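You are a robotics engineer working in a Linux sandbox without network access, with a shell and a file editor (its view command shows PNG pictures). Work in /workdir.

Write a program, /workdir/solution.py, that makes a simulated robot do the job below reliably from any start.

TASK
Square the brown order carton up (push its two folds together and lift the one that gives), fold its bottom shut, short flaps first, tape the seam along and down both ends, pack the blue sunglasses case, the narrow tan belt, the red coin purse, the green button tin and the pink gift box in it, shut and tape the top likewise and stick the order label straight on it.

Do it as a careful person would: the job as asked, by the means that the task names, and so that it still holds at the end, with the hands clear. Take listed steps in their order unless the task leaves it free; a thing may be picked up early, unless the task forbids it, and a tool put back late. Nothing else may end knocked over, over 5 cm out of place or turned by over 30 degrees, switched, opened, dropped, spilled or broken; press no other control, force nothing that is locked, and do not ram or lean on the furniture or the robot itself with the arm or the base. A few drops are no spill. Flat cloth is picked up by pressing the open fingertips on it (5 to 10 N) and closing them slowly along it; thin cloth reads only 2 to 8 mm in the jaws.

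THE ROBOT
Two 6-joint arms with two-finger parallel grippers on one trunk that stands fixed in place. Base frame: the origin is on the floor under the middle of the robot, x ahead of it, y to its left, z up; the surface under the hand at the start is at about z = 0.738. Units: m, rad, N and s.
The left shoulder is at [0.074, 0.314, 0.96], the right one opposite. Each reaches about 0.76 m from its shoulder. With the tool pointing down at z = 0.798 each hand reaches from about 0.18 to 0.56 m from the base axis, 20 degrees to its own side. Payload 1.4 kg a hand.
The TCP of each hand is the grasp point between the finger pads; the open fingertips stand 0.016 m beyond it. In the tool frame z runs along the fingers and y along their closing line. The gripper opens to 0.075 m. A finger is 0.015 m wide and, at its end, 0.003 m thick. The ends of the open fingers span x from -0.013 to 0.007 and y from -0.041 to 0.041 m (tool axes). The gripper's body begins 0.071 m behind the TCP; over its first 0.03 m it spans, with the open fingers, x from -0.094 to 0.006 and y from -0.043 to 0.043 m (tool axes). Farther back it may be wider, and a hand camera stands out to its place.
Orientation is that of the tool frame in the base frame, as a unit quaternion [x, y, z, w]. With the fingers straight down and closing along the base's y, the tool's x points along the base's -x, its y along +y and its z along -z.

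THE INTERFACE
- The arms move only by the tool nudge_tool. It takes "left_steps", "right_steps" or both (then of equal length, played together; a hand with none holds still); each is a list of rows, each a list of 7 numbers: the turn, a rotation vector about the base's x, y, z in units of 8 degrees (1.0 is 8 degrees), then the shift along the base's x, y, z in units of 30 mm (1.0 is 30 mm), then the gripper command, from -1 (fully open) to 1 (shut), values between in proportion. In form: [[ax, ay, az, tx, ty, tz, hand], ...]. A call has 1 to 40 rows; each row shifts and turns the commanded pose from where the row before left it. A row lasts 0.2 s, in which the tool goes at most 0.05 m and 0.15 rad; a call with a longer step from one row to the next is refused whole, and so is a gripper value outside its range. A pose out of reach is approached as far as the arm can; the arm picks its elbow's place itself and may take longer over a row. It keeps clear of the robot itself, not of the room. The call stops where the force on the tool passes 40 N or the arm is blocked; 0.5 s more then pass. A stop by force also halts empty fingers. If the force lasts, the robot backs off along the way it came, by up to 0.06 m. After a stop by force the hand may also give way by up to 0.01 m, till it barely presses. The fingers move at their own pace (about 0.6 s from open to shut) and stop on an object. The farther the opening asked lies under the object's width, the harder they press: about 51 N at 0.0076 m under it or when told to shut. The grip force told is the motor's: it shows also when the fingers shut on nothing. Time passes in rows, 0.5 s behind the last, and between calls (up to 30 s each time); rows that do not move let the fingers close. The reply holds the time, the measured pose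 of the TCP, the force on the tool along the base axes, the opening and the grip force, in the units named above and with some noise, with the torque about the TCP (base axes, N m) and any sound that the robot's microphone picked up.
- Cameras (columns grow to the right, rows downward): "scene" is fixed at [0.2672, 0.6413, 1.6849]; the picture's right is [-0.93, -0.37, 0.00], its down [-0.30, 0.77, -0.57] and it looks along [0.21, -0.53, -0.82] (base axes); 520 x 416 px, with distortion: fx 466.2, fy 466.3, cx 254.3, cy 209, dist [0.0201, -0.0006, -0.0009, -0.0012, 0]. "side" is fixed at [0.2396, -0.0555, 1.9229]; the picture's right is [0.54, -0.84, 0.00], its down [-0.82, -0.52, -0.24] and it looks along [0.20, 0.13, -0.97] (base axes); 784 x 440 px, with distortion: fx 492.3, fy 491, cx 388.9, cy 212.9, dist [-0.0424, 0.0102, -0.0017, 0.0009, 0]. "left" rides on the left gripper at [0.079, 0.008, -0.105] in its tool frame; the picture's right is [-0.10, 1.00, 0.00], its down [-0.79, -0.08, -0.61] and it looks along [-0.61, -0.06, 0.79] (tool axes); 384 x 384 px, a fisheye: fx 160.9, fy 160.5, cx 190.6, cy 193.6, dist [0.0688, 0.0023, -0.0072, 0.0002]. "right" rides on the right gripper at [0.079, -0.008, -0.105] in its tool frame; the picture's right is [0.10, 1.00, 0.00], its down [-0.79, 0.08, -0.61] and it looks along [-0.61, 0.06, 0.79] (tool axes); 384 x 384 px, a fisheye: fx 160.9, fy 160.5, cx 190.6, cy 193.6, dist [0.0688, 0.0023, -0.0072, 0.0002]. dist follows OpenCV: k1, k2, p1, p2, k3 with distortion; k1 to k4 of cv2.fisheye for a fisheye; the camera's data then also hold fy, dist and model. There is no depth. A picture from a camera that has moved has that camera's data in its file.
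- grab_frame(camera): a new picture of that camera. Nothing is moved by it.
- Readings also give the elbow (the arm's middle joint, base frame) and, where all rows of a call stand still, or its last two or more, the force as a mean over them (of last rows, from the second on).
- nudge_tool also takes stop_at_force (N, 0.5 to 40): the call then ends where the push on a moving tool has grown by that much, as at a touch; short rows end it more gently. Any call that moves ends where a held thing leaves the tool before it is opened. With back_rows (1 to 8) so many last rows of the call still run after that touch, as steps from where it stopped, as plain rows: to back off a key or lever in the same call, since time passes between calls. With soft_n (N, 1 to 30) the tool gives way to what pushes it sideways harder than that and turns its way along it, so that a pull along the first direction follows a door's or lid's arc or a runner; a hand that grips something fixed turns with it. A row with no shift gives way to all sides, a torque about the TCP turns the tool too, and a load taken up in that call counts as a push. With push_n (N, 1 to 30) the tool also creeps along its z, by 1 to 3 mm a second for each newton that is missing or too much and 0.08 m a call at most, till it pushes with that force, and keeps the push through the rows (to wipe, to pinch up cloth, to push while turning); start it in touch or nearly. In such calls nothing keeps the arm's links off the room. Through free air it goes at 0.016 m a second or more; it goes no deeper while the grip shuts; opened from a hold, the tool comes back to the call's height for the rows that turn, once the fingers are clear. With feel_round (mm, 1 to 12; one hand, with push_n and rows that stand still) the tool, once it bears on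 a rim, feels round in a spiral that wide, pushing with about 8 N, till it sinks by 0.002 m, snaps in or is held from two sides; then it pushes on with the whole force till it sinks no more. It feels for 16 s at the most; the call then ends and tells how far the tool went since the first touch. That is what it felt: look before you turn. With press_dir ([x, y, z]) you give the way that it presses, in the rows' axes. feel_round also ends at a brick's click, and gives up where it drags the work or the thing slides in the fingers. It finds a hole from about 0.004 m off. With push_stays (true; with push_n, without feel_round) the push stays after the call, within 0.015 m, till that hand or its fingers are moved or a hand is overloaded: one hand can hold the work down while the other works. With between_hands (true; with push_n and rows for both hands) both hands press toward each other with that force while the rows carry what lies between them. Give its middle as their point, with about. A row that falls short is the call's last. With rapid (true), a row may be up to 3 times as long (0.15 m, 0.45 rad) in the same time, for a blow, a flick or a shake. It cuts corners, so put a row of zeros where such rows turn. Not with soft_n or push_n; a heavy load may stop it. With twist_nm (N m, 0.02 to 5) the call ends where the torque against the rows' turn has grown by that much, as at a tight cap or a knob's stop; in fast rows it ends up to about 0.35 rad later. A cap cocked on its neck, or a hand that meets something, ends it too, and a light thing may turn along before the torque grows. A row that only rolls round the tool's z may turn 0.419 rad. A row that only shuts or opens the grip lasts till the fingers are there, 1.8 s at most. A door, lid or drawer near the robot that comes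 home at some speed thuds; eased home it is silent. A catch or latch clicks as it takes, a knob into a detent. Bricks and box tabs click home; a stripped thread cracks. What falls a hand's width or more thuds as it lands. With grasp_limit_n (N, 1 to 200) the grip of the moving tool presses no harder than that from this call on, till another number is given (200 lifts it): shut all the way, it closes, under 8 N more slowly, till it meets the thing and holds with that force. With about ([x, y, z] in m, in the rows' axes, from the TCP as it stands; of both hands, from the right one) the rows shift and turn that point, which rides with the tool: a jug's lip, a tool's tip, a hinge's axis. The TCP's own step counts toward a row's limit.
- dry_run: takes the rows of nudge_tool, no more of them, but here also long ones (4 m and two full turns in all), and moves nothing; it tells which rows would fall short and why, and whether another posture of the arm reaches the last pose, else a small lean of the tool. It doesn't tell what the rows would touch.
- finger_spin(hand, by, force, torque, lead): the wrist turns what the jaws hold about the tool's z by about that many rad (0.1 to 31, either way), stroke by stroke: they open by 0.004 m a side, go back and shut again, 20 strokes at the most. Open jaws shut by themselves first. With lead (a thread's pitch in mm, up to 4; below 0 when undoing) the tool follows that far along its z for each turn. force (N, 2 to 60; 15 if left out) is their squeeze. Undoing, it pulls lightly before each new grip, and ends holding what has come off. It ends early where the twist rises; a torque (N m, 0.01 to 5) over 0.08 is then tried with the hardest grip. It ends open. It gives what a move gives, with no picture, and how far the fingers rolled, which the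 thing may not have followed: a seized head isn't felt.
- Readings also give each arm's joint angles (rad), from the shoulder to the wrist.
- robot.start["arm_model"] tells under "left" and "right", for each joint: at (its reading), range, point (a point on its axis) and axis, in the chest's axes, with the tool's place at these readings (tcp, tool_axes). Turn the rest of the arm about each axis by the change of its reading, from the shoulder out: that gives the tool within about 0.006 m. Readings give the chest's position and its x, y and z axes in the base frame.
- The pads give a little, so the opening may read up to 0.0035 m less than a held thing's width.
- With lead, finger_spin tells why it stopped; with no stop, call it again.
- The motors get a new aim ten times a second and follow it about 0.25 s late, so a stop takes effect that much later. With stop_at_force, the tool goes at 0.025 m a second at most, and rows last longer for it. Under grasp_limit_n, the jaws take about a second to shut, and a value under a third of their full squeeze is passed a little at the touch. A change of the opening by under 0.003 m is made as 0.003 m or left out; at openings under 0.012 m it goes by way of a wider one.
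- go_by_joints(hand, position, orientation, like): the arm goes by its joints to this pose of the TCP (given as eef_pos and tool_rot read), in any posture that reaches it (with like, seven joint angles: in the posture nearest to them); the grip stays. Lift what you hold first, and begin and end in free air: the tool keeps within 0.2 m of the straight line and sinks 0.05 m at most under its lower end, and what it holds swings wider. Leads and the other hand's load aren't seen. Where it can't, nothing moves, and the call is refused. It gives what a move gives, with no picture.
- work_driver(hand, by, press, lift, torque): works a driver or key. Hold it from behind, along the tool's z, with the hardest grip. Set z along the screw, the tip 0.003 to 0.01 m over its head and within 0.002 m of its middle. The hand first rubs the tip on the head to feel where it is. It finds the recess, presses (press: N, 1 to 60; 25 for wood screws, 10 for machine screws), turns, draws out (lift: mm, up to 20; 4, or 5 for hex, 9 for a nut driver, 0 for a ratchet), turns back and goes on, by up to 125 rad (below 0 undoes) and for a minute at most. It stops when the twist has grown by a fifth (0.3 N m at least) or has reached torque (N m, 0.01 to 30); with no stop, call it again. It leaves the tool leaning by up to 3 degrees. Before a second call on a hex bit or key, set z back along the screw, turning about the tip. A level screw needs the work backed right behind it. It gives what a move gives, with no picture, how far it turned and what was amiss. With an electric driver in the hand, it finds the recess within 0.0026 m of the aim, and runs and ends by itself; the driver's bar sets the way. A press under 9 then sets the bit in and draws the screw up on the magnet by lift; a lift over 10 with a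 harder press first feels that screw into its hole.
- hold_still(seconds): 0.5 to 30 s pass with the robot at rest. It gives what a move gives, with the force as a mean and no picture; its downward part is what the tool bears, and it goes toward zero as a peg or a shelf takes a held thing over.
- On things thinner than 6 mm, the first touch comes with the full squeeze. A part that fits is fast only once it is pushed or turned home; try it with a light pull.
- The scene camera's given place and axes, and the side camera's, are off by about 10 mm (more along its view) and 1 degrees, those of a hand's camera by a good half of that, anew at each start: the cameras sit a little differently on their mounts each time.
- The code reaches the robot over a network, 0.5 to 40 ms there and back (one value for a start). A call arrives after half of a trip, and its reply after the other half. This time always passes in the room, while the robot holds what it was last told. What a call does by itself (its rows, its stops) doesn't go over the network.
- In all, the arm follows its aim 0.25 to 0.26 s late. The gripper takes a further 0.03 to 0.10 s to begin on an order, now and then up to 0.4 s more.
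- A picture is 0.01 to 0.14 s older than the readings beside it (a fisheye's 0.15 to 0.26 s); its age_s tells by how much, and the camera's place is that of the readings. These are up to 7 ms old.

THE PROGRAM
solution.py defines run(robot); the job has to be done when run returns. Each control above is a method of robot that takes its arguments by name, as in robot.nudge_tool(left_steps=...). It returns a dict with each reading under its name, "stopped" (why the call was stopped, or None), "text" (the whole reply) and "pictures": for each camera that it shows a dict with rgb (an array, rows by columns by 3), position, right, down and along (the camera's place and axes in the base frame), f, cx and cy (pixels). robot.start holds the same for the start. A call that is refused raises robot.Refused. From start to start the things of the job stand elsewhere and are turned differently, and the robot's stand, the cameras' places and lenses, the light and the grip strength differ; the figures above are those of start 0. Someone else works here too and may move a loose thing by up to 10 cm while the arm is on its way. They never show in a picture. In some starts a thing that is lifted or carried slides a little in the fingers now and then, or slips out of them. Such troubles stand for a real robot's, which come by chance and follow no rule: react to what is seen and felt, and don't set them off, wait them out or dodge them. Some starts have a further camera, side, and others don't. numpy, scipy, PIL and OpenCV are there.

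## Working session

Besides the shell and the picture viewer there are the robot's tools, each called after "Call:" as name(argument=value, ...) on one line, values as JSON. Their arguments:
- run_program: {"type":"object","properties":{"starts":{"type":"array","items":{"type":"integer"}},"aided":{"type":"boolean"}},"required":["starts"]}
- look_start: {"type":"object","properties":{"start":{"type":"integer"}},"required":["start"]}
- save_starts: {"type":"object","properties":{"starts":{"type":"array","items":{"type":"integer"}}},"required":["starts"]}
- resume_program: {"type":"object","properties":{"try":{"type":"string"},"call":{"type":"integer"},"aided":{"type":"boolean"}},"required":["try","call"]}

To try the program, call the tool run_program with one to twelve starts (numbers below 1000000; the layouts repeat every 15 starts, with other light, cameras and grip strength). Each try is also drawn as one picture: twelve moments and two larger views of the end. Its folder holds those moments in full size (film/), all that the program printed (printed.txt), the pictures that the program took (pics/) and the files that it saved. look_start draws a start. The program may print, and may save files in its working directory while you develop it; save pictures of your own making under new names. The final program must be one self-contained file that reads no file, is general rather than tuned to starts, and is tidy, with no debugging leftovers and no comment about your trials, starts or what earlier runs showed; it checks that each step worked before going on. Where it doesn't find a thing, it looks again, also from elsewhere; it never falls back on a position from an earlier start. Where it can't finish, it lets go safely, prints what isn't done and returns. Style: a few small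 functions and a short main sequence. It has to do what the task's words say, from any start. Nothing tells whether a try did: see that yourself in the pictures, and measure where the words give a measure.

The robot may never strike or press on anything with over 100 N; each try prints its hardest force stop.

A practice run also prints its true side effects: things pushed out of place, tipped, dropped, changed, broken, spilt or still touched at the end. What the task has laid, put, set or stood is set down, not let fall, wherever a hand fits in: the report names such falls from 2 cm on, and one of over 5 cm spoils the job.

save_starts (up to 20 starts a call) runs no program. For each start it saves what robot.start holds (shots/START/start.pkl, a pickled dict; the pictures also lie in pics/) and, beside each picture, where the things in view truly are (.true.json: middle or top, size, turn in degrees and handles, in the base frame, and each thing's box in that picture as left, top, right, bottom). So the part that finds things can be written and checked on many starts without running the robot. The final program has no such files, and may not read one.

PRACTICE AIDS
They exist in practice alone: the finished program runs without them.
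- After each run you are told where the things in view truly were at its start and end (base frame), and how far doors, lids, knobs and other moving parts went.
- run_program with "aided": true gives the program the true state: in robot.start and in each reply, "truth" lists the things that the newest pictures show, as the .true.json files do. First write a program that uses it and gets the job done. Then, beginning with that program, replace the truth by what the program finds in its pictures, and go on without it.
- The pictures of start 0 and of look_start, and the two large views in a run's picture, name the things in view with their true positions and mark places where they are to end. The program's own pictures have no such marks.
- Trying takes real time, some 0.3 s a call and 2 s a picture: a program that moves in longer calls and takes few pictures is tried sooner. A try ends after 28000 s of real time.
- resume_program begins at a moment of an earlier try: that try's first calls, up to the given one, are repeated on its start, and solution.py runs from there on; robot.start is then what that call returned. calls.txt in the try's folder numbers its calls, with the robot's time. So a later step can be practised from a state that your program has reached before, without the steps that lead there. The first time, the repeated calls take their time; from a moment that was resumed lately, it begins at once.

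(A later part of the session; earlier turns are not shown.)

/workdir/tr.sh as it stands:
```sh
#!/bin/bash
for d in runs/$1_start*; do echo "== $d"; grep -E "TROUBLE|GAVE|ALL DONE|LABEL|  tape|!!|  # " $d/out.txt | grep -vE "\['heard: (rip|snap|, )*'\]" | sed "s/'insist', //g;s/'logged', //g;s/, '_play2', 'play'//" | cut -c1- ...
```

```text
truly, at the start (base frame, m): brown order carton middle [0.526, 0.122, 0.741], turned -92.0 degrees; blue sunglasses case middle [0.587, 0.422, 0.76], turned 101.0 degrees; brown order carton inside top [0.482, 0.123, 0.827], turned -92.0 degrees; narrow tan belt middle [0.514, 0.361, 0.757], turned 98.0 degrees; red coin purse middle [0.667, 0.474, 0.755], turned 103.0 degrees; green button tin middle [0.499, 0.459, 0.754], turned 118.0 degrees; pink gift box middle [0.681, 0.38, 0.758], turned 92.0 degrees; order label middle [0.55, -0.449, 0.814], turned -92.0 degrees; brown order carton back bottom flap middle [0.428, -0.045, 0.75], turned to 0.0 degrees (shut 90.0, open 0.0); brown order carton front bottom flap middle [0.433, 0.125, 0.741], turned to 0.0 degrees (shut 90.0, open 0.0); brown order carton back wall middle [0.522, -0.048, 0.75], turned to 178.0 degrees (shut 90.0, open 0.0); brown order carton left bottom flap middle [0.438, 0.16, 0.747], turned to 0.0 degrees (shut 90.0, open 0.0); brown order carton left wall middle [0.527, 0.157, 0.747], turned to 2.0 degrees (shut 90.0, open 0.0); brown order carton back top flap middle [0.616, -0.05, 0.75], turned to 0.0 degrees (shut 90.0, open 0.0); red tape gun middle [0.541, -0.288, 0.768], turned -2.0 degrees; brown order carton front top flap middle [0.62, 0.12, 0.741], turned to 0.0 degrees (shut 90.0, open 0.0)
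truly, at the end (base frame, m): brown order carton middle [0.476, 0.14, 0.791], turned 12.0 degrees; blue sunglasses case middle [0.525, 0.09, 0.763], turned -137.0 degrees; brown order carton inside top [0.494, 0.055, 0.747], turned 12.0 degrees; narrow tan belt middle [0.565, 0.034, 0.76], turned 124.0 degrees; red coin purse middle [0.573, 0.069, 0.782], turned -144.0 degrees; green button tin middle [0.612, 0.022, 0.772], turned 100.0 degrees; pink gift box middle [0.515, 0.008, 0.757], turned 18.0 degrees; order label middle [0.55, -0.449, 0.814], turned -92.0 degrees; brown order carton left top flap middle [0.42, 0.041, 0.836], turned to 91.9 degrees (shut 90.0, open 0.0); brown order carton front top flap middle [0.485, 0.098, 0.842], turned to 90.2 degrees (shut 90.0, open 0.0); brown order carton back top flap middle [0.51, 0.014, 0.842], turned to 90.2 degrees (shut 90.0, open 0.0); brown order carton left wall middle [0.378, 0.03, 0.791], turned to 87.7 degrees (shut 90.0, open 0.0); brown order carton back wall middle [0.519, -0.028, 0.791], turned to 92.3 degrees (shut 90.0, open 0.0); brown order carton right top flap middle [0.575, 0.071, 0.838], turned to 89.9 degrees (shut 90.0, open 0.0); brown order carton left bottom flap middle [0.42, 0.041, 0.744], turned to 89.7 degrees (shut 90.0, open 0.0); brown order carton front bottom flap middle [0.485, 0.098, 0.741], turned to 90.0 degrees (shut 90.0, open 0.0)
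truly, parts that move: brown order carton back bottom flap turns from 90 (shut) to 0 (open) degrees: 0 at the start, 0 to 90.4 on the way, 90 at the end; brown order carton front bottom flap turns from 90 (shut) to 0 (open) degrees: 0 at the start, 0 to 90.4 on the way, 90 at the end; brown order carton back wall turns from 90 (shut) to 0 (open) degrees: 178 at the start, 45 to 178 on the way, 92.3 at the end; brown order carton left bottom flap turns from 90 (shut) to 0 (open) degrees: 0 at the start, 0 to 152.6 on the way, 89.7 at the end; brown order carton left wall turns from 90 (shut) to 0 (open) degrees: 2 at the start, 2 to 135 on the way, 87.7 at the end; brown order carton back top flap turns from 90 (shut) to 0 (open) degrees: 0 at the start, -0.3 to 90.3 on the way, 90.2 at the end; brown order carton front top flap turns from 90 (shut) to 0 (open) degrees: 0 at the start, -1.2 to 90.2 on the way, 90.2 at the end; brown order carton left top flap turns from 90 (shut) to 0 (open) degrees: 0 at the start, 0 to 151.4 on the way, 91.9 at the end

start 59: the program ran to its end; ended at 1296 s after 685 calls; force stops 0; side effects: none; picture: runs/091_start59/film.png
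truly, at the start (base frame, m): blue sunglasses case middle [0.502, 0.279, 0.755], turned 86.0 degrees; brown order carton inside top [0.423, 0.012, 0.823], turned -114.0 degrees; narrow tan belt middle [0.414, 0.24, 0.752], turned 83.0 degrees; red coin purse middle [0.592, 0.307, 0.75], turned 88.0 degrees; green button tin middle [0.427, 0.339, 0.75], turned 103.0 degrees; pink gift box middle [0.58, 0.213, 0.753], turned 77.0 degrees; order label middle [0.471, -0.57, 0.809], turned -86.0 degrees; brown order carton back bottom flap middle [0.31, -0.124, 0.746], turned to 0.0 degrees (shut 90.0, open 0.0); brown order carton back wall middle [0.396, -0.162, 0.746], turned to 178.0 degrees (shut 90.0, open 0.0); brown order carton front bottom flap middle [0.378, 0.032, 0.736], turned to 0.0 degrees (shut 90.0, open 0.0); brown order carton left bottom flap middle [0.396, 0.062, 0.743], turned to 0.0 degrees (shut 90.0, open 0.0); brown order carton back top flap middle [0.482, -0.199, 0.746], turned to 0.0 degrees (shut 90.0, open 0.0); cream picking tray middle [0.504, 0.278, 0.74], turned 83.0 degrees; brown order carton left wall middle [0.478, 0.026, 0.743], turned to 2.0 degrees (shut 90.0, open 0.0); brown order carton front top flap middle [0.55, -0.044, 0.736], turned to 0.0 degrees (shut 90.0, open 0.0); brown order carton left top flap middle [0.561, -0.01, 0.743], turned to 0.0 degrees (shut 90.0, open 0.0)
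truly, at the end (base frame, m): brown order carton middle [0.544, 0.0, 0.787], turned -93.0 degrees; blue sunglasses case middle [0.5, -0.031, 0.758], turned 89.0 degrees; brown order carton inside top [0.458, 0.004, 0.742], turned -93.0 degrees; narrow tan belt middle [0.416, -0.056, 0.755], turned 57.0 degrees; red coin purse middle [0.5, -0.026, 0.787], turned -90.0 degrees; green button tin middle [0.415, -0.057, 0.781], turned 89.0 degrees; pink gift box middle [0.415, 0.009, 0.753], turned 3.0 degrees; order label middle [0.414, 0.001, 0.839], turned -4.0 degrees; red tape gun middle [0.459, -0.4, 0.763], turned -6.0 degrees; label feeder middle [0.496, -0.568, 0.772], turned -86.0 degrees; cream picking tray middle [0.505, 0.278, 0.74], turned 82.0 degrees; brown order carton right wall middle [0.452, -0.121, 0.787], turned to 87.8 degrees (shut 90.0, open 0.0); brown order carton right top flap middle [0.452, -0.078, 0.833], turned to 89.9 degrees (shut 90.0, open 0.0); brown order carton left wall middle [0.463, 0.122, 0.787], turned to 87.8 degrees (shut 90.0, open 0.0); brown order carton left top flap middle [0.463, 0.079, 0.832], turned to 92.0 degrees (shut 90.0, open 0.0)
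truly, parts that move: brown order carton back bottom flap turns from 90 (shut) to 0 (open) degrees: 0 at the start, 0 to 90.3 on the way, 90 at the end; brown order carton back wall turns from 90 (shut) to 0 (open) degrees: 178 at the start, 45 to 178 on the way, 92.2 at the end; brown order carton front bottom flap turns from 90 (shut) to 0 (open) degrees: 0 at the start, 0 to 90.4 on the way, 90 at the end; brown order carton left bottom flap turns from 90 (shut) to 0 (open) degrees: 0 at the start, 0 to 153 on the way, 89.7 at the end; brown order carton back top flap turns from 90 (shut) to 0 (open) degrees: 0 at the start, -0.7 to 90.3 on the way, 90.2 at the end; brown order carton left wall turns from 90 (shut) to 0 (open) degrees: 2 at the start, 2 to 135 on the way, 87.8 at the end; brown order carton front top flap turns from 90 (shut) to 0 (open) degrees: 0 at the start, -0.1 to 90.1 on the way, 90 at the end; brown order carton left top flap turns from 90 (shut) to 0 (open) degrees: 0 at the start, 0 to 151.4 on the way, 92 at the end

start 60: the program ran to its end; ended at 1341 s after 721 calls; force stops 0; side effects: none; picture: runs/091_start60/film.png
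truly, at the start (base frame, m): brown order carton middle [0.472, 0.035, 0.737], turned -72.0 degrees; blue sunglasses case middle [0.592, 0.384, 0.756], turned -170.0 degrees; brown order carton inside top [0.43, 0.021, 0.823], turned -72.0 degrees; narrow tan belt middle [0.651, 0.309, 0.753], turned -173.0 degrees; red coin purse middle [0.543, 0.465, 0.751], turned -168.0 degrees; green button tin middle [0.552, 0.297, 0.75], turned -153.0 degrees; pink gift box middle [0.637, 0.476, 0.754], turned -179.0 degrees; order label middle [0.49, -0.502, 0.81], turned -101.0 degrees; label feeder middle [0.516, -0.507, 0.772], turned -101.0 degrees; red tape gun middle [0.503, -0.347, 0.764], turned -3.0 degrees; brown order carton right bottom flap middle [0.451, -0.188, 0.74], turned to -0.0 degrees (shut 90.0, open 0.0); brown order carton back bottom flap middle [0.437, -0.156, 0.746], turned to 0.0 degrees (shut 90.0, open 0.0); brown order carton back wall middle [0.526, -0.126, 0.746], turned to 178.0 degrees (shut 90.0, open 0.0)
truly, at the end (base frame, m): brown order carton middle [0.525, 0.03, 0.787], turned -88.0 degrees; blue sunglasses case middle [0.477, -0.004, 0.759], turned 93.0 degrees; brown order carton inside top [0.438, 0.027, 0.743], turned -88.0 degrees; narrow tan belt middle [0.398, -0.033, 0.756], turned 114.0 degrees; red coin purse middle [0.48, 0.002, 0.788], turned 94.0 degrees; green button tin middle [0.401, -0.034, 0.781], turned 113.0 degrees; pink gift box middle [0.398, 0.029, 0.754], turned 3.0 degrees; order label middle [0.396, 0.019, 0.84], turned 4.0 degrees; label feeder middle [0.516, -0.507, 0.772], turned -101.0 degrees; red tape gun middle [0.498, -0.352, 0.764], turned -3.0 degrees
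truly, parts that move: brown order carton right bottom flap turns from 90 (shut) to 0 (open) degrees: -0 at the start, -0 to 154.6 on the way, 89.7 at the end; brown order carton back bottom flap turns from 90 (shut) to 0 (open) degrees: 0 at the start, 0 to 90.4 on the way, 90 at the end; brown order carton back wall turns from 90 (shut) to 0 (open) degrees: 178 at the start, 45 to 178 on the way, 92.3 at the end; brown order carton left top flap turns from 90 (shut) to 0 (open) degrees: 0 at the start, 0 to 152.7 on the way, 92.9 at the end; brown order carton left wall turns from 90 (shut) to 0 (open) degrees: 2 at the start, 2 to 135 on the way, 87.7 at the end; brown order carton back top flap turns from 90 (shut) to 0 (open) degrees: 0 at the start, -0.3 to 90.3 on the way, 90.2 at the end; brown order carton left bottom flap turns from 90 (shut) to 0 (open) degrees: 0 at the start, 0 to 155 on the way, 89.7 at the end; brown order carton front bottom flap turns from 90 (shut) to 0 (open) degrees: 0 at the start, 0 to 90.4 on the way, 90 at the end

start 61: the program ran to its end; ended at 1070 s after 582 calls; force stops 2, the hardest at 70 N; side effects: ord tray was pushed out of place; picture: runs/091_start61/film.png
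truly, at the start (base frame, m): brown order carton middle [0.457, -0.01, 0.742], turned -122.0 degrees; blue sunglasses case middle [0.58, 0.314, 0.761], turned 55.0 degrees; brown order carton inside top [0.42, 0.014, 0.829], turned -122.0 degrees; narrow tan belt middle [0.485, 0.326, 0.758], turned 52.0 degrees; red coin purse middle [0.672, 0.293, 0.756], turned 57.0 degrees; green button tin middle [0.547, 0.404, 0.756], turned 72.0 degrees; pink gift box middle [0.614, 0.218, 0.759], turned 46.0 degrees; order label middle [0.454, -0.646, 0.815], turned -74.0 degrees; brown order carton back bottom flap middle [0.288, -0.104, 0.752], turned to 0.0 degrees (shut 90.0, open 0.0); brown order carton back wall middle [0.368, -0.154, 0.752], turned to 178.0 degrees (shut 90.0, open 0.0); brown order carton right bottom flap middle [0.273, -0.136, 0.745], turned to -0.0 degrees (shut 90.0, open 0.0); brown order carton back top flap middle [0.447, -0.203, 0.752], turned to 0.0 degrees (shut 90.0, open 0.0); brown order carton front bottom flap middle [0.378, 0.04, 0.742], turned to 0.0 degrees (shut 90.0, open 0.0); brown order carton left bottom flap middle [0.4, 0.068, 0.749], turned to 0.0 degrees (shut 90.0, open 0.0); brown order carton left wall middle [0.476, 0.02, 0.749], turned to 2.0 degrees (shut 90.0, open 0.0); brown order carton front top flap middle [0.537, -0.059, 0.742], turned to 0.0 degrees (shut 90.0, open 0.0)
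truly, at the end (base frame, m): brown order carton middle [0.494, 0.19, 0.793], turned -97.0 degrees; blue sunglasses case middle [0.444, 0.157, 0.764], turned -96.0 degrees; brown order carton inside top [0.408, 0.202, 0.748], turned -97.0 degrees; narrow tan belt middle [0.358, 0.125, 0.762], turned -107.0 degrees; red coin purse middle [0.447, 0.147, 0.793], turned -96.0 degrees; green button tin middle [0.369, 0.117, 0.787], turned 14.0 degrees; pink gift box middle [0.374, 0.182, 0.761], turned -110.0 degrees; order label middle [0.454, -0.646, 0.815], turned -74.0 degrees; brown order carton back top flap middle [0.32, 0.206, 0.887], turned to -1.4 degrees (shut 90.0, open 0.0); brown order carton right top flap middle [0.393, 0.079, 0.883], turned to 1.7 degrees (shut 90.0, open 0.0); brown order carton left top flap middle [0.42, 0.283, 0.863], turned to 56.9 degrees (shut 90.0, open 0.0); brown order carton front top flap middle [0.495, 0.19, 0.887], turned to -1.4 degrees (shut 90.0, open 0.0); brown order carton back wall middle [0.321, 0.206, 0.793], turned to 92.2 degrees (shut 90.0, open 0.0); brown order carton left wall middle [0.423, 0.319, 0.793], turned to 87.8 degrees (shut 90.0, open 0.0); brown order carton right wall middle [0.392, 0.078, 0.793], turned to 87.8 degrees (shut 90.0, open 0.0); brown order carton back bottom flap middle [0.364, 0.201, 0.742], turned to 90.0 degrees (shut 90.0, open 0.0)
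truly, parts that move: brown order carton back bottom flap turns from 90 (shut) to 0 (open) degrees: 0 at the start, 0 to 90.3 on the way, 90 at the end; brown order carton back wall turns from 90 (shut) to 0 (open) degrees: 178 at the start, 45 to 178 on the way, 92.2 at the end; brown order carton right bottom flap turns from 90 (shut) to 0 (open) degrees: -0 at the start, -0.1 to 152.2 on the way, 89.8 at the end; brown order carton back top flap turns from 90 (shut) to 0 (open) degrees: 0 at the start, -6.5 to 3.8 on the way, -1.4 at the end; brown order carton front bottom flap turns from 90 (shut) to 0 (open) degrees: 0 at the start, 0 to 90.4 on the way, 90 at the end; brown order carton left bottom flap turns from 90 (shut) to 0 (open) degrees: 0 at the start, 0 to 152.8 on the way, 89.8 at the end; brown order carton left wall turns from 90 (shut) to 0 (open) degrees: 2 at the start, 2 to 135 on the way, 87.8 at the end; brown order carton front top flap turns from 90 (shut) to 0 (open) degrees: 0 at the start, -1.6 to 1.6 on the way, -1.4 at the end

start 62: the program ran to its end; ended at 1299 s after 684 calls; force stops 0; side effects: none; picture: runs/091_start62/film.png
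truly, at the start (base frame, m): brown order carton middle [0.393, 0.117, 0.739], turned -79.0 degrees; blue sunglasses case middle [0.454, 0.428, 0.758], turned 132.0 degrees; brown order carton inside top [0.349, 0.109, 0.825], turned -79.0 degrees; narrow tan belt middle [0.422, 0.337, 0.755], turned 129.0 degrees; red coin purse middle [0.495, 0.513, 0.753], turned 134.0 degrees; green button tin middle [0.359, 0.415, 0.752], turned 149.0 degrees; pink gift box middle [0.555, 0.439, 0.756], turned 123.0 degrees; order label middle [0.429, -0.47, 0.812], turned -97.0 degrees; brown order carton back bottom flap middle [0.332, -0.067, 0.748], turned to 0.0 degrees (shut 90.0, open 0.0); brown order carton front bottom flap middle [0.301, 0.099, 0.739], turned to 0.0 degrees (shut 90.0, open 0.0); brown order carton left bottom flap middle [0.298, 0.135, 0.746], turned to 0.0 degrees (shut 90.0, open 0.0); brown order carton back wall middle [0.425, -0.05, 0.748], turned to 178.0 degrees (shut 90.0, open 0.0); brown order carton left wall middle [0.387, 0.151, 0.746], turned to 2.0 degrees (shut 90.0, open 0.0); brown order carton back top flap middle [0.517, -0.033, 0.748], turned to 0.0 degrees (shut 90.0, open 0.0); brown order carton front top flap middle [0.486, 0.134, 0.739], turned to 0.0 degrees (shut 90.0, open 0.0); brown order carton left top flap middle [0.475, 0.168, 0.746], turned to 0.0 degrees (shut 90.0, open 0.0)
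truly, at the end (base frame, m): brown order carton middle [0.535, 0.03, 0.789], turned -89.0 degrees; blue sunglasses case middle [0.488, -0.001, 0.761], turned 93.0 degrees; narrow tan belt middle [0.41, -0.033, 0.758], turned 45.0 degrees; red coin purse middle [0.49, -0.004, 0.79], turned -88.0 degrees; green button tin middle [0.409, -0.037, 0.784], turned -55.0 degrees; pink gift box middle [0.408, 0.025, 0.756], turned -87.0 degrees; order label middle [0.405, 0.026, 0.842], turned 1.0 degrees; label feeder middle [0.455, -0.474, 0.774], turned -97.0 degrees; red tape gun middle [0.409, -0.321, 0.766], turned -3.0 degrees; cream picking tray middle [0.456, 0.43, 0.743], turned 129.0 degrees; brown order carton left wall middle [0.446, 0.148, 0.789], turned to 87.7 degrees (shut 90.0, open 0.0); brown order carton left top flap middle [0.449, 0.105, 0.834], turned to 92.8 degrees (shut 90.0, open 0.0); brown order carton right wall middle [0.449, -0.096, 0.789], turned to 87.7 degrees (shut 90.0, open 0.0)
truly, parts that move: brown order carton back bottom flap turns from 90 (shut) to 0 (open) degrees: 0 at the start, 0 to 90.3 on the way, 90 at the end; brown order carton front bottom flap turns from 90 (shut) to 0 (open) degrees: 0 at the start, 0 to 90.4 on the way, 90 at the end; brown order carton left bottom flap turns from 90 (shut) to 0 (open) degrees: 0 at the start, 0 to 153.4 on the way, 89.7 at the end; brown order carton back wall turns from 90 (shut) to 0 (open) degrees: 178 at the start, 45 to 178 on the way, 92.3 at the end; brown order carton left wall turns from 90 (shut) to 0 (open) degrees: 2 at the start, 2 to 135 on the way, 87.7 at the end; brown order carton back top flap turns from 90 (shut) to 0 (open) degrees: 0 at the start, -0.2 to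 90.3 on the way, 90.3 at the end; brown order carton front top flap turns from 90 (shut) to 0 (open) degrees: 0 at the start, -0.7 to 90.3 on the way, 90.2 at the end; brown order carton left top flap turns from 90 (shut) to 0 (open) degrees: 0 at the start, 0 to 152.6 on the way, 92.8 at the end

start 63: the program ran to its end; ended at 957 s after 534 calls; force stops 0; side effects: none; picture: runs/091_start63/film.png
truly, at the start (base frame, m): brown order carton middle [0.477, 0.017, 0.75], turned -99.0 degrees; blue sunglasses case middle [0.559, 0.337, 0.769], turned -46.0 degrees; brown order carton inside top [0.433, 0.024, 0.836], turned -99.0 degrees; narrow tan belt middle [0.588, 0.429, 0.766], turned -49.0 degrees; red coin purse middle [0.521, 0.25, 0.764], turned -44.0 degrees; green button tin middle [0.654, 0.354, 0.763], turned -29.0 degrees; pink gift box middle [0.458, 0.322, 0.767], turned -55.0 degrees; order label middle [0.363, -0.558, 0.823], turned -117.0 degrees; red tape gun middle [0.438, -0.396, 0.777], turned -6.0 degrees; label feeder middle [0.386, -0.569, 0.785], turned -117.0 degrees; brown order carton right bottom flap middle [0.357, -0.171, 0.753], turned to -0.0 degrees (shut 90.0, open 0.0); brown order carton back bottom flap middle [0.358, -0.136, 0.76], turned to 0.0 degrees (shut 90.0, open 0.0); brown order carton back wall middle [0.451, -0.151, 0.76], turned to 178.0 degrees (shut 90.0, open 0.0); brown order carton back top flap middle [0.544, -0.165, 0.76], turned to 0.0 degrees (shut 90.0, open 0.0); cream picking tray middle [0.557, 0.335, 0.754], turned -49.0 degrees
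truly, at the end (base frame, m): brown order carton middle [0.399, -0.023, 0.884], turned -77.0 degrees; blue sunglasses case middle [0.559, 0.337, 0.769], turned -46.0 degrees; brown order carton inside top [0.483, -0.004, 0.929], turned -77.0 degrees; narrow tan belt middle [0.588, 0.429, 0.766], turned -49.0 degrees; red coin purse middle [0.521, 0.25, 0.764], turned -44.0 degrees; green button tin middle [0.654, 0.354, 0.763], turned -29.0 degrees; pink gift box middle [0.458, 0.322, 0.767], turned -55.0 degrees; order label middle [0.363, -0.558, 0.823], turned -117.0 degrees; brown order carton left wall middle [0.457, 0.112, 0.884], turned to 87.7 degrees (shut 90.0, open 0.0); brown order carton left bottom flap middle [0.465, 0.07, 0.927], turned to 95.3 degrees (shut 90.0, open 0.0); brown order carton right wall middle [0.511, -0.125, 0.884], turned to 87.7 degrees (shut 90.0, open 0.0); brown order carton right bottom flap middle [0.503, -0.083, 0.928], turned to 94.7 degrees (shut 90.0, open 0.0); brown order carton left top flap middle [0.457, 0.112, 0.795], turned to -0.0 degrees (shut 90.0, open 0.0); brown order carton front bottom flap middle [0.441, -0.013, 0.935], turned to 90.3 degrees (shut 90.0, open 0.0); brown order carton right top flap middle [0.511, -0.126, 0.795], turned to 0.0 degrees (shut 90.0, open 0.0); brown order carton front top flap middle [0.399, -0.023, 0.791], turned to 0.5 degrees (shut 90.0, open 0.0)
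truly, parts that move: brown order carton right bottom flap turns from 90 (shut) to 0 (open) degrees: -0 at the start, -0 to 156.3 on the way, 94.7 at the end; brown order carton back bottom flap turns from 90 (shut) to 0 (open) degrees: 0 at the start, 0 to 90.4 on the way, 90.3 at the end; brown order carton back wall turns from 90 (shut) to 0 (open) degrees: 178 at the start, 45 to 178 on the way, 92.3 at the end; brown order carton back top flap turns from 90 (shut) to 0 (open) degrees: 0 at the start, -0.8 to 2.6 on the way, 0.1 at the end; brown order carton right wall turns from 90 (shut) to 0 (open) degrees: 2 at the start, 2 to 93.6 on the way, 87.7 at the end; brown order carton left bottom flap turns from 90 (shut) to 0 (open) degrees: 0 at the start, 0 to 157.2 on the way, 95.3 at the end; brown order carton right top flap turns from 90 (shut) to 0 (open) degrees: -0 at the start, -0 to -0 on the way, 0 at the end; brown order carton left wall turns from 90 (shut) to 0 (open) degrees: 2 at the start, 2 to 135 on the way, 87.7 at the end

start 64: the program ran to its end; ended at 1388 s after 727 calls; force stops 1, the hardest at 40 N; side effects: none; picture: runs/091_start64/film.png
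truly, at the start (base frame, m): blue sunglasses case middle [0.521, 0.509, 0.76], turned -55.0 degrees; brown order carton inside top [0.467, 0.159, 0.827], turned -95.0 degrees; narrow tan belt middle [0.565, 0.595, 0.757], turned -58.0 degrees; red coin purse middle [0.47, 0.43, 0.755], turned -53.0 degrees; green button tin middle [0.617, 0.51, 0.754], turned -38.0 degrees; pink gift box middle [0.419, 0.51, 0.758], turned -64.0 degrees; order label middle [0.549, -0.458, 0.814], turned -74.0 degrees; brown order carton back bottom flap middle [0.403, -0.006, 0.75], turned to 0.0 degrees (shut 90.0, open 0.0); brown order carton right bottom flap middle [0.404, -0.041, 0.744], turned to -0.0 degrees (shut 90.0, open 0.0); brown order carton front bottom flap middle [0.418, 0.163, 0.741], turned to 0.0 degrees (shut 90.0, open 0.0); brown order carton left bottom flap middle [0.425, 0.198, 0.748], turned to 0.0 degrees (shut 90.0, open 0.0); brown order carton back wall middle [0.497, -0.014, 0.75], turned to 178.0 degrees (shut 90.0, open 0.0); brown order carton right wall middle [0.494, -0.049, 0.744], turned to 2.0 degrees (shut 90.0, open 0.0); brown order carton left wall middle [0.514, 0.19, 0.748], turned to 2.0 degrees (shut 90.0, open 0.0); brown order carton back top flap middle [0.59, -0.022, 0.75], turned to 0.0 degrees (shut 90.0, open 0.0); brown order carton right top flap middle [0.584, -0.057, 0.744], turned to -0.0 degrees (shut 90.0, open 0.0)
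truly, at the end (base frame, m): brown order carton middle [0.533, 0.021, 0.791], turned -91.0 degrees; blue sunglasses case middle [0.487, -0.01, 0.763], turned -88.0 degrees; brown order carton inside top [0.446, 0.022, 0.747], turned -91.0 degrees; narrow tan belt middle [0.405, -0.041, 0.76], turned 152.0 degrees; red coin purse middle [0.486, -0.007, 0.792], turned -87.0 degrees; green button tin middle [0.408, -0.041, 0.786], turned 168.0 degrees; pink gift box middle [0.408, 0.027, 0.758], turned 96.0 degrees; order label middle [0.402, 0.018, 0.844], turned -2.0 degrees; label feeder middle [0.574, -0.451, 0.776], turned -74.0 degrees; red tape gun middle [0.483, -0.282, 0.768], turned 3.0 degrees; cream picking tray middle [0.515, 0.504, 0.745], turned -58.0 degrees; brown order carton left wall middle [0.447, 0.14, 0.791], turned to 87.8 degrees (shut 90.0, open 0.0); brown order carton right wall middle [0.444, -0.103, 0.791], turned to 87.8 degrees (shut 90.0, open 0.0); brown order carton left top flap middle [0.448, 0.097, 0.835], turned to 93.9 degrees (shut 90.0, open 0.0); brown order carton right top flap middle [0.443, -0.06, 0.838], turned to 90.0 degrees (shut 90.0, open 0.0)
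truly, parts that move: brown order carton back bottom flap turns from 90 (shut) to 0 (open) degrees: 0 at the start, 0 to 90.3 on the way, 90 at the end; brown order carton right bottom flap turns from 90 (shut) to 0 (open) degrees: -0 at the start, -0 to 152.7 on the way, 89.7 at the end; brown order carton front bottom flap turns from 90 (shut) to 0 (open) degrees: 0 at the start, 0 to 90.4 on the way, 90 at the end; brown order carton left bottom flap turns from 90 (shut) to 0 (open) degrees: 0 at the start, 0 to 153.8 on the way, 89.7 at the end; brown order carton back wall turns from 90 (shut) to 0 (open) degrees: 178 at the start, 45 to 178 on the way, 92.2 at the end; brown order carton right wall turns from 90 (shut) to 0 (open) degrees: 2 at the start, 2 to 135 on the way, 87.8 at the end; brown order carton left wall turns from 90 (shut) to 0 (open) degrees: 2 at the start, 2 to 135 on the way, 87.8 at the end; brown order carton back top flap turns from 90 (shut) to 0 (open) degrees: 0 at the start, 0 to 90.3 on the way, 90.3 at the end

start 65: the program ran to its end; ended at 1326 s after 698 calls; force stops 0; side effects: none; picture: runs/091_start65/film.png
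truly, at the start (base frame, m): brown order carton middle [0.414, 0.082, 0.74], turned -78.0 degrees; blue sunglasses case middle [0.458, 0.41, 0.759], turned 26.0 degrees; brown order carton inside top [0.371, 0.073, 0.827], turned -78.0 degrees; narrow tan belt middle [0.38, 0.467, 0.756], turned 23.0 degrees; red coin purse middle [0.529, 0.347, 0.754], turned 28.0 degrees; green button tin middle [0.473, 0.505, 0.754], turned 43.0 degrees; pink gift box middle [0.441, 0.31, 0.758], turned 17.0 degrees; order label middle [0.483, -0.529, 0.814], turned -102.0 degrees; brown order carton front bottom flap middle [0.322, 0.064, 0.74], turned to 0.0 degrees (shut 90.0, open 0.0); brown order carton back bottom flap middle [0.357, -0.103, 0.75], turned to 0.0 degrees (shut 90.0, open 0.0); brown order carton left bottom flap middle [0.319, 0.099, 0.747], turned to 0.0 degrees (shut 90.0, open 0.0); brown order carton back wall middle [0.448, -0.084, 0.75], turned to 178.0 degrees (shut 90.0, open 0.0); brown order carton left wall middle [0.407, 0.117, 0.747], turned to 2.0 degrees (shut 90.0, open 0.0); brown order carton front top flap middle [0.506, 0.101, 0.74], turned to 0.0 degrees (shut 90.0, open 0.0); brown order carton left top flap middle [0.495, 0.135, 0.747], turned to 0.0 degrees (shut 90.0, open 0.0); brown order carton back top flap middle [0.54, -0.065, 0.75], turned to 0.0 degrees (shut 90.0, open 0.0)
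truly, at the end (base frame, m): brown order carton middle [0.538, 0.031, 0.791], turned -89.0 degrees; blue sunglasses case middle [0.495, 0.006, 0.763], turned -89.0 degrees; brown order carton inside top [0.451, 0.03, 0.746], turned -89.0 degrees; narrow tan belt middle [0.414, -0.03, 0.76], turned -132.0 degrees; red coin purse middle [0.494, 0.007, 0.792], turned -88.0 degrees; green button tin middle [0.415, -0.033, 0.785], turned -168.0 degrees; pink gift box middle [0.412, 0.032, 0.757], turned 6.0 degrees; order label middle [0.409, 0.028, 0.843], turned 0.0 degrees; cream picking tray middle [0.46, 0.408, 0.744], turned 23.0 degrees; red tape gun middle [0.479, -0.354, 0.767], turned 9.0 degrees; label feeder middle [0.508, -0.534, 0.776], turned -102.0 degrees; brown order carton left wall middle [0.449, 0.148, 0.791], turned to 87.8 degrees (shut 90.0, open 0.0); brown order carton left top flap middle [0.451, 0.105, 0.838], turned to 89.9 degrees (shut 90.0, open 0.0); brown order carton right wall middle [0.453, -0.095, 0.791], turned to 87.8 degrees (shut 90.0, open 0.0)
truly, parts that move: brown order carton front bottom flap turns from 90 (shut) to 0 (open) degrees: 0 at the start, 0 to 90.3 on the way, 90 at the end; brown order carton back bottom flap turns from 90 (shut) to 0 (open) degrees: 0 at the start, 0 to 90.3 on the way, 90 at the end; brown order carton left bottom flap turns from 90 (shut) to 0 (open) degrees: 0 at the start, 0 to 149.6 on the way, 89.7 at the end; brown order carton back wall turns from 90 (shut) to 0 (open) degrees: 178 at the start, 45 to 178 on the way, 92.2 at the end; brown order carton left wall turns from 90 (shut) to 0 (open) degrees: 2 at the start, 2 to 135 on the way, 87.8 at the end; brown order carton front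 top flap turns from 90 (shut) to 0 (open) degrees: 0 at the start, -0.5 to 90.3 on the way, 90.2 at the end; brown order carton left top flap turns from 90 (shut) to 0 (open) degrees: 0 at the start, 0 to 146.3 on the way, 89.9 at the end; brown order carton back top flap turns from 90 (shut) to 0 (open) degrees: 0 at the start, -0.6 to 90.3 on the way, 90.2 at the end

start 66: the program ran to its end; ended at 232 s after 118 calls; force stops 0; side effects: none; picture: runs/091_start66/film.png
truly, at the start (base frame, m): brown order carton middle [0.425, 0.238, 0.747], turned -64.0 degrees; blue sunglasses case middle [0.5, 0.589, 0.766], turned 24.0 degrees; brown order carton inside top [0.385, 0.218, 0.834], turned -64.0 degrees; narrow tan belt middle [0.423, 0.647, 0.763], turned 21.0 degrees; red coin purse middle [0.568, 0.524, 0.761], turned 26.0 degrees; green button tin middle [0.516, 0.684, 0.761], turned 41.0 degrees; pink gift box middle [0.48, 0.489, 0.765], turned 15.0 degrees; order label middle [0.55, -0.355, 0.821], turned -52.0 degrees; brown order carton back bottom flap middle [0.415, 0.044, 0.757], turned to 0.0 degrees (shut 90.0, open 0.0); brown order carton front bottom flap middle [0.34, 0.197, 0.747], turned to 0.0 degrees (shut 90.0, open 0.0); brown order carton left bottom flap middle [0.329, 0.23, 0.754], turned to 0.0 degrees (shut 90.0, open 0.0); brown order carton back wall middle [0.499, 0.085, 0.757], turned to 178.0 degrees (shut 90.0, open 0.0); brown order carton left wall middle [0.409, 0.269, 0.754], turned to 2.0 degrees (shut 90.0, open 0.0); cream picking tray middle [0.501, 0.587, 0.751], turned 21.0 degrees; brown order carton back top flap middle [0.584, 0.126, 0.757], turned to 0.0 degrees (shut 90.0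, open 0.0); brown order carton front top flap middle [0.509, 0.279, 0.747], turned to 0.0 degrees (shut 90.0, open 0.0)
truly, at the end (base frame, m): brown order carton middle [0.297, 0.017, 0.882], turned -92.0 degrees; blue sunglasses case middle [0.5, 0.589, 0.766], turned 24.0 degrees; brown order carton inside top [0.384, 0.015, 0.927], turned -92.0 degrees; narrow tan belt middle [0.423, 0.647, 0.763], turned 21.0 degrees; red coin purse middle [0.568, 0.524, 0.761], turned 26.0 degrees; green button tin middle [0.516, 0.684, 0.761], turned 41.0 degrees; pink gift box middle [0.48, 0.489, 0.765], turned 15.0 degrees; order label middle [0.55, -0.355, 0.821], turned -52.0 degrees; brown order carton right wall middle [0.38, -0.104, 0.882], turned to 91.8 degrees (shut 90.0, open 0.0); brown order carton left wall middle [0.387, 0.139, 0.882], turned to 91.8 degrees (shut 90.0, open 0.0); brown order carton right bottom flap middle [0.38, -0.104, 0.972], turned to 0.0 degrees (shut 90.0, open 0.0); brown order carton left bottom flap middle [0.387, 0.14, 0.972], turned to -0.1 degrees (shut 90.0, open 0.0); brown order carton right top flap middle [0.38, -0.104, 0.792], turned to 0.0 degrees (shut 90.0, open 0.0); brown order carton left top flap middle [0.387, 0.139, 0.792], turned to 0.9 degrees (shut 90.0, open 0.0); brown order carton back wall middle [0.471, 0.018, 0.882], turned to 88.2 degrees (shut 90.0, open 0.0); brown order carton back bottom flap middle [0.471, 0.018, 0.976], turned to 0.0 degrees (shut 90.0, open 0.0)
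truly, parts that move: brown order carton back bottom flap turns from 90 (shut) to 0 (open) degrees: 0 at the start, 0 to 0 on the way, 0 at the end; brown order carton front bottom flap turns from 90 (shut) to 0 (open) degrees: 0 at the start, 0 to 0.9 on the way, 0.7 at the end; brown order carton left bottom flap turns from 90 (shut) to 0 (open) degrees: 0 at the start, -0.1 to 0 on the way, -0.1 at the end; brown order carton back wall turns from 90 (shut) to 0 (open) degrees: 178 at the start, 45 to 178 on the way, 88.2 at the end; brown order carton left wall turns from 90 (shut) to 0 (open) degrees: 2 at the start, 2 to 135 on the way, 91.8 at the end; brown order carton back top flap turns from 90 (shut) to 0 (open) degrees: 0 at the start, 0 to 0.1 on the way, 0.1 at the end; brown order carton front top flap turns from 90 (shut) to 0 (open) degrees: 0 at the start, 0 to 0.5 on the way, 0.4 at the end; brown order carton left top flap turns from 90 (shut) to 0 (open) degrees: 0 at the start, 0 to 0.9 on the way, 0.9 at the end
```

```bash
cd /workdir; ./tr.sh 091
```

```text
== runs/091_start55
  tape [1.   1.   0.79 1.  ]
  tape [1.   1.   0.86 1.  ]
LABEL [ 1. 41. -0.] yaw 0 tilt 0 [0.845, 0.846]
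ALL DONE
== runs/091_start56
  tape [1.   1.   0.59 1.  ]
TROUBLE 321 the tape has gaps ['tape_shut']
TROUBLE 481 the carton does not slide ['bring_carton']
GAVE UP 
== runs/091_start57
TROUBLE 321 the carton does not slide ['bring_carton']
GAVE UP the carton does not slide
== runs/091_start58
  tape [1. 1. 1. 1.]
  # 643 ['heard: thud']
TROUBLE 675 the left hand finds no free way ['bring_carton', 'steer', 'reach', '_go2', 'go']
GAVE UP the left hand finds no free way
== runs/091_start59
  tape [1. 1. 1. 1.]
!! reach 393 left 5 6 0.0 [ 0.18   1.195  0.446  1.351  1.59  -0.053]
!! reach 425 left 5 6 0.01 [0.036 1.19  0.459 1.468 1.857 1.583]
  tape [1. 1. 1. 1.]
LABEL [-1. 43. -0.] yaw -2 tilt 0 [0.839, 0.839]
ALL DONE
== runs/091_start60
  tape [1.   1.   0.97 1.  ]
  tape [1. 1. 1. 1.]
LABEL [-4. 42.  1.] yaw 2 tilt 0 [0.839, 0.84]
ALL DONE
== runs/091_start61
  # 63 ['stopped in row 2 (left hand): the force on the tool passed its limit at 55 N (the readings are from after the stop); the commanded pose is now the measured one']
TROUBLE 63 a move was stopped: stopped in row 2 (left hand): the force on the tool passed its limit at 55 N (the readings are from after the stop); the commanded pose is 
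  tape [1. 1. 1. 1.]
  # 442 ['stopped in row 22 (left hand): the force on the tool passed its limit at 70 N (the readings are from after the stop); the commanded pose is now the measured one
TROUBLE 442 a move was stopped: stopped in row 22 (left hand): the force on the tool passed its limit at 70 N (the readings are from after the stop); the commanded pose i
TROUBLE 541 the carton has slid away instead of folding ['fold_short_flaps', 'crease']
GAVE UP 
== runs/091_start62
  tape [1.   1.   0.79 1.  ]
  tape [1.   1.   0.86 1.  ]
LABEL [ 1. 43.  1.] yaw -1 tilt 0 [0.841, 0.842]
ALL DONE
== runs/091_start63
!! reach 317 left 13 14 0.01 [ 0.813 -0.293  2.537  0.272  1.623  2.044]
!! reach 319 left 0 6 0.02 [ 0.805 -0.269  2.516  0.265  1.622  2.039]
TROUBLE 365 the carton does not slide ['bring_carton']
GAVE UP the carton does not slide
== runs/091_start64
  tape [1.   1.   1.   0.89]
  tape [1.   1.   0.93 1.  ]
  # 712 ['stopped in row 8 (left hand): the force on the tool passed its limit at 40 N (the readings are from after the stop); the commanded pose is now the measured one'
TROUBLE 712 a move was stopped: stopped in row 8 (left hand): the force on the tool passed its limit at 40 N (the readings are from after the stop); the commanded pose is
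LABEL [-1. 44.  1.] yaw -2 tilt 0 [0.843, 0.844]
ALL DONE
== runs/091_start65
  tape [1.   1.   0.93 0.89]
LABEL [ 3. 42. -0.] yaw -2 tilt 0 [0.843, 0.844]
ALL DONE
== runs/091_start66
TROUBLE 110 the left hand finds no free way ['tip_over', 'confirm', 'look_at', 'aim', 'go_near', '_go2', 'go']
!! reach 112 left 3 4 -0.05 [-0.163  0.952  1.504  1.584  0.388  1.327]
TROUBLE 113 the left hand finds no free way ['tip_over', 'find_carton', 'find', 'look_at', 'aim', 'go_near', '_go2', 'go']
!! reach 115 left 0 1 -0.0 [-0.167  0.914  1.551  1.537  0.397  1.329]
TROUBLE 115 the left hand finds no free way ['tip_over', 'find_carton', 'find', 'look_at', 'aim', 'go_near', '_go2', 'go']
!! reach 117 left 1 2 -0.06 [-0.156  0.936  1.459  1.592  0.389  1.352]
TROUBLE 117 the left hand finds no free way ['tip_over', 'find_carton', 'find', 'look_at', 'aim', 'go_near', '_go2', 'go']
GAVE UP the left hand finds no free way
```

```bash
cd /workdir; sed -n '/DONE return_gun/,/TROUBLE/p' runs/091_start57/out.txt | head -12 | cut -c1-150; echo; sed -n '/DONE return_gun/,/TROUBLE/p' runs/091_start63/out.txt | head -12 | cut -c1-150; ./py tmp/l.py 091_start57 262 321 | cut -c1-150 | grep -v "L\[.* 1[0-9][0-9]\] F"
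```

```text
266 DONE return_gun L[-3  1 -2] R[-1  0 -1] | bbf=90 fbf=90 lbf=93 rbf=94 [0.41, -0.073, 0.873] -22.0 90 
CK 266 t=460
  see 272 carton 0.83  [0.444 0.021] 162 skew 3 moved 5 err [-1  2 -1] [0. 0. 2.]
  see 283 carton 0.77  [0.458 0.019] 103 skew 2 moved 18 
  see 294 carton 0.73  [0.451 0.018] 98 skew 1 moved 11 
  see 305 carton 0.69  [0.455 0.018] 99 skew 1 moved 15 
  see 316 carton 0.70  [0.462 0.017] 101 skew 1 moved 22 
TROUBLE 321 the carton does not slide ['bring_carton']

310 DONE return_gun L[-3  0 -2] R[1 0 1] | bbf=90 fbf=90 lbf=95 lw=87 rbf=95 [0.406, -0.048, 0.884] -19.0 90 
CK 310 t=571
  see 316 carton 0.78  [0.438 0.02 ] 155 skew 1 moved 3 err [-2  3  0] [ 0.   0.  -1.7]
!! reach 317 left 13 14 0.01 [ 0.813 -0.293  2.537  0.272  1.623  2.044]
!! reach 319 left 0 6 0.02 [ 0.805 -0.269  2.516  0.265  1.622  2.039]
  see 327 carton 0.78  [ 0.452 -0.013] 98 skew -0 moved 8 
  see 338 carton 0.82  [ 0.457 -0.014] 98 skew 0 moved 12 
  see 349 carton 0.78  [ 0.46  -0.017] 97 skew 1 moved 15 
  see 360 carton 0.76  [ 0.463 -0.018] 98 skew 1 moved 18 
TROUBLE 365 the carton does not slide ['bring_carton']
264 L[-34 -40 66] F[3 0 -1] R[1 220 -30] F[2 2 0] lbf=93 rbf=94 | C [-5 5 1] [0 0 -1]
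274 L[4 161 -29] F[-1 -1 0] R[-110 -137 -28] F[0 5 0] lbf=93 lw=87 rbf=94 | C [-2 -5 1] [0 0 68]
275 L[-7 129 -25] F[4 5 0] R[-98 -107 -31] F[-3 -7 0] lbf=93 lw=87 rbf=94 | C [-3 -8 1] [0 0 68]
276 L[121 54 -23] F[1 -2 1] R[-123 58 -25] F[0 2 -1] lbf=93 lw=87 rbf=94 | C [30 13 1] [0 0 68]
277 L[158 53 -27] F[0 -1 0] R[-158 55 -30] F[0 -2 0] lbf=93 lw=87 rbf=94 | C [30 13 1] [0 0 68]
278 L[222 24 82] F[-1 2 -1] R[-158 55 -30] F[0 -2 0] lbf=93 lw=87 rbf=94 | C [30 13 1] [0 0 68]
281 L[222 24 82] F[0 2 0] R[-184 15 92] F[0 0 -1] lbf=93 lw=87 rbf=94 | C [30 13 1] [0 0 68]
284 L[143 64 -26] F[0 -1 1] R[-184 15 92] F[0 1 -1] lbf=93 lw=87 rbf=94 | C [30 13 1] [0 0 68]
285 L[143 64 -26] F[0 0 0] R[-171 7 -27] F[0 -2 -1] lbf=93 lw=87 rbf=94 | C [30 13 1] [0 0 68]
286 L[110 57 -24] F[4 2 0] R[-137 17 -27] F[-4 0 0] lbf=93 lw=87 rbf=94 | C [27 12 1] [0 0 68]
287 L[124 54 -24] F[1 -2 -1] R[-123 60 -26] F[-2 0 0] lbf=93 lw=87 rbf=94 | C [35 16 1] [0 0 68]
288 L[158 52 -28] F[1 -1 1] R[-158 56 -29] F[1 0 -1] lbf=93 lw=87 rbf=94 | C [35 16 1] [0 0 68]
289 L[213 35 81] F[0 1 0] R[-158 56 -29] F[1 0 -2] lbf=93 lw=87 rbf=94 | C [35 16 1] [0 0 68]
292 L[213 35 81] F[0 1 -1] R[-186 17 92] F[1 2 0] lbf=93 lw=87 rbf=94 | C [35 16 1] [0 0 68]
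295 L[150 59 -28] F[0 -3 0] R[-186 17 92] F[1 0 -1] lbf=93 lw=87 rbf=94 | C [35 16 1] [0 0 68]
296 L[150 59 -28] F[1 -1 -1] R[-166 31 -27] F[-1 -1 -1] lbf=93 lw=87 rbf=94 | C [35 16 1] [0 0 68]
297 L[118 55 -24] F[4 1 1] R[-132 37 -26] F[-3 1 0] lbf=93 lw=87 rbf=94 | C [32 15 1] [0 0 68]
298 L[124 52 -23] F[-1 -1 0] R[-124 59 -24] F[-1 0 0] lbf=93 lw=87 rbf=94 | C [33 14 1] [0 0 68]
299 L[159 54 -28] F[0 2 -1] R[-160 55 -30] F[1 0 0] lbf=93 lw=87 rbf=94 | C [33 14 1] [0 0 68]
300 L[194 45 82] F[-1 2 0] R[-160 55 -30] F[0 0 -1] lbf=93 lw=87 rbf=94 | C [33 14 1] [0 0 68]
303 L[194 44 82] F[-1 2 0] R[-191 27 78] F[-1 -1 0] lbf=93 lw=87 rbf=94 | C [33 14 1] [0 0 68]
306 L[150 57 -29] F[-1 -2 1] R[-191 26 78] F[-1 -1 0] lbf=93 lw=87 rbf=94 | C [33 14 1] [0 0 68]
307 L[150 57 -29] F[-1 -2 -2] R[-168 20 -27] F[-1 -1 0] lbf=93 lw=87 rbf=94 | C [33 14 1] [0 0 68]
308 L[115 53 -24] F[5 1 2] R[-134 29 -26] F[-3 1 2] lbf=93 lw=87 rbf=94 | C [30 12 1] [0 0 68]
309 L[121 54 -24] F[0 -3 0] R[-123 61 -24] F[-1 -1 -1] lbf=93 lw=87 rbf=94 | C [31 11 1] [0 0 68]
310 L[159 53 -28] F[-1 1 -2] R[-159 56 -30] F[0 0 0] lbf=93 lw=87 rbf=94 | C [31 11 1] [0 0 68]
311 L[197 27 88] F[-2 3 0] R[-159 56 -30] F[0 -1 0] lbf=93 lw=87 rbf=94 | C [31 11 1] [0 0 68]
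314 L[197 27 88] F[-1 1 -1] R[-185 30 78] F[1 3 -1] lbf=93 lw=87 rbf=94 | C [31 11 1] [0 0 68]
317 L[144 57 -28] F[1 -1 0] R[-185 30 78] F[2 2 0] lbf=93 lw=87 rbf=94 | C [31 11 1] [0 0 68]
318 L[144 56 -28] F[0 -1 0] R[-168 8 -28] F[0 0 0] lbf=93 lw=87 rbf=94 | C [31 11 1] [0 0 68]
319 L[111 52 -23] F[4 3 0] R[-138 16 -26] F[-3 0 0] lbf=93 lw=87 rbf=94 | C [28 9 1] [0 0 68]
320 L[122 53 -23] F[1 -1 0] R[-123 60 -24] F[-1 0 0] lbf=93 lw=87 rbf=94 | C [30 10 1] [0 0 68]
321 L[159 53 -28] F[-1 0 -1] R[-158 53 -28] F[1 1 0] lbf=93 lw=87 rbf=94 | C [30 10 1] [0 0 68]
```

```bash
cd /workdir && for r in 091_start55 091_start56 091_start58 091_start59 091_start60 091_start62 091_start64 091_start65 082_start15 082_start19 082_start25 082_start32 082_start26; do echo -n "$r: "; sed -n '/DONE return_gun/,/  tape \[/p' runs/$r/out.txt | sed '/  tape \[/q' | grep "see.*carton" | sed -E 's/.*\[ ?([0-9.]+) +([-0-9.]+) *\] (-?[0-9]+) .*/(\1 \2 \3)/' | tr '\n' ' '; echo; done; sed -n '/def steer/,/^def bring/p' old/src_081/50_carton.py
```

```text
091_start55: (0.44 0.022 162) (0.438 0.016 91) 
091_start56: (0.452 0.017 161) (0.46 0.02 98) (0.456 0.023 98) (0.449 0.019 95) 
091_start58: (0.476 0.014 156) (0.461 0.014 98) (0.447 0.016 93) 
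091_start59: (0.442 0.017 161) (0.438 0.001 90) 
091_start60: (0.434 0.018 157) (0.453 0.02 98) (0.453 0.019 97) (0.45 0.019 98) 
091_start62: (0.436 0.019 162) (0.441 0.016 91) 
091_start64: (0.439 0.016 159) (0.441 0.022 93) 
091_start65: (0.44 0.019 158) (0.443 0.019 91) 
082_start15: (0.433 0.02 159) (0.442 0.015 92) 
082_start19: (0.438 0.015 157) (0.441 0.015 89) 
082_start25: (0.438 0.017 158) (0.438 0.015 91) 
082_start32: (0.437 0.026 160) (0.452 0.024 100) (0.457 0.022 100) (0.449 0.019 96) 
082_start26: (0.449 0.015 159) (0.44 0.014 90) 
def steer(rig, goal, pinch=4):
    """Pinches the standing carton's ends between shut hands and slides it to a pose."""
    def at_end(hand, pose, beyond=0.0, push=0):
        side = SIDE[hand]
        yaw, lean, roll = (-97, 34, 97) if hand == LEFT else (29, 61, -50)
        return fingertips(hand, pose, (side * (END + beyond), 0.055, 0.025),
                          turn(Z, yaw - 0.65 * heading(pose)) @ turn(Y, -lean) @ turn(Z, roll),
                          -side * push * X, side * X)

    start = rig.things["carton"].pose
    rig.opening = dict.fromkeys(HANDS, 0)
    rig.reach(both(at_end, start, 0.03))
    rig.move(both(at_end, start, 0, pinch), 0.04)
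    poses = [*blend(start, goal @ turn(Z, 0.1 * (heading(goal) - heading(start))), 10), goal]
    rig.move({hand: [at_end(hand, pose, 0, pinch) for pose in poses] for hand in HANDS}, 0.04)
    rig.move(both(at_end, goal, 0.03), 0.04)
    rig.things["carton"].pose = goal


def bring_carton(rig, goal, pinch=4):
```

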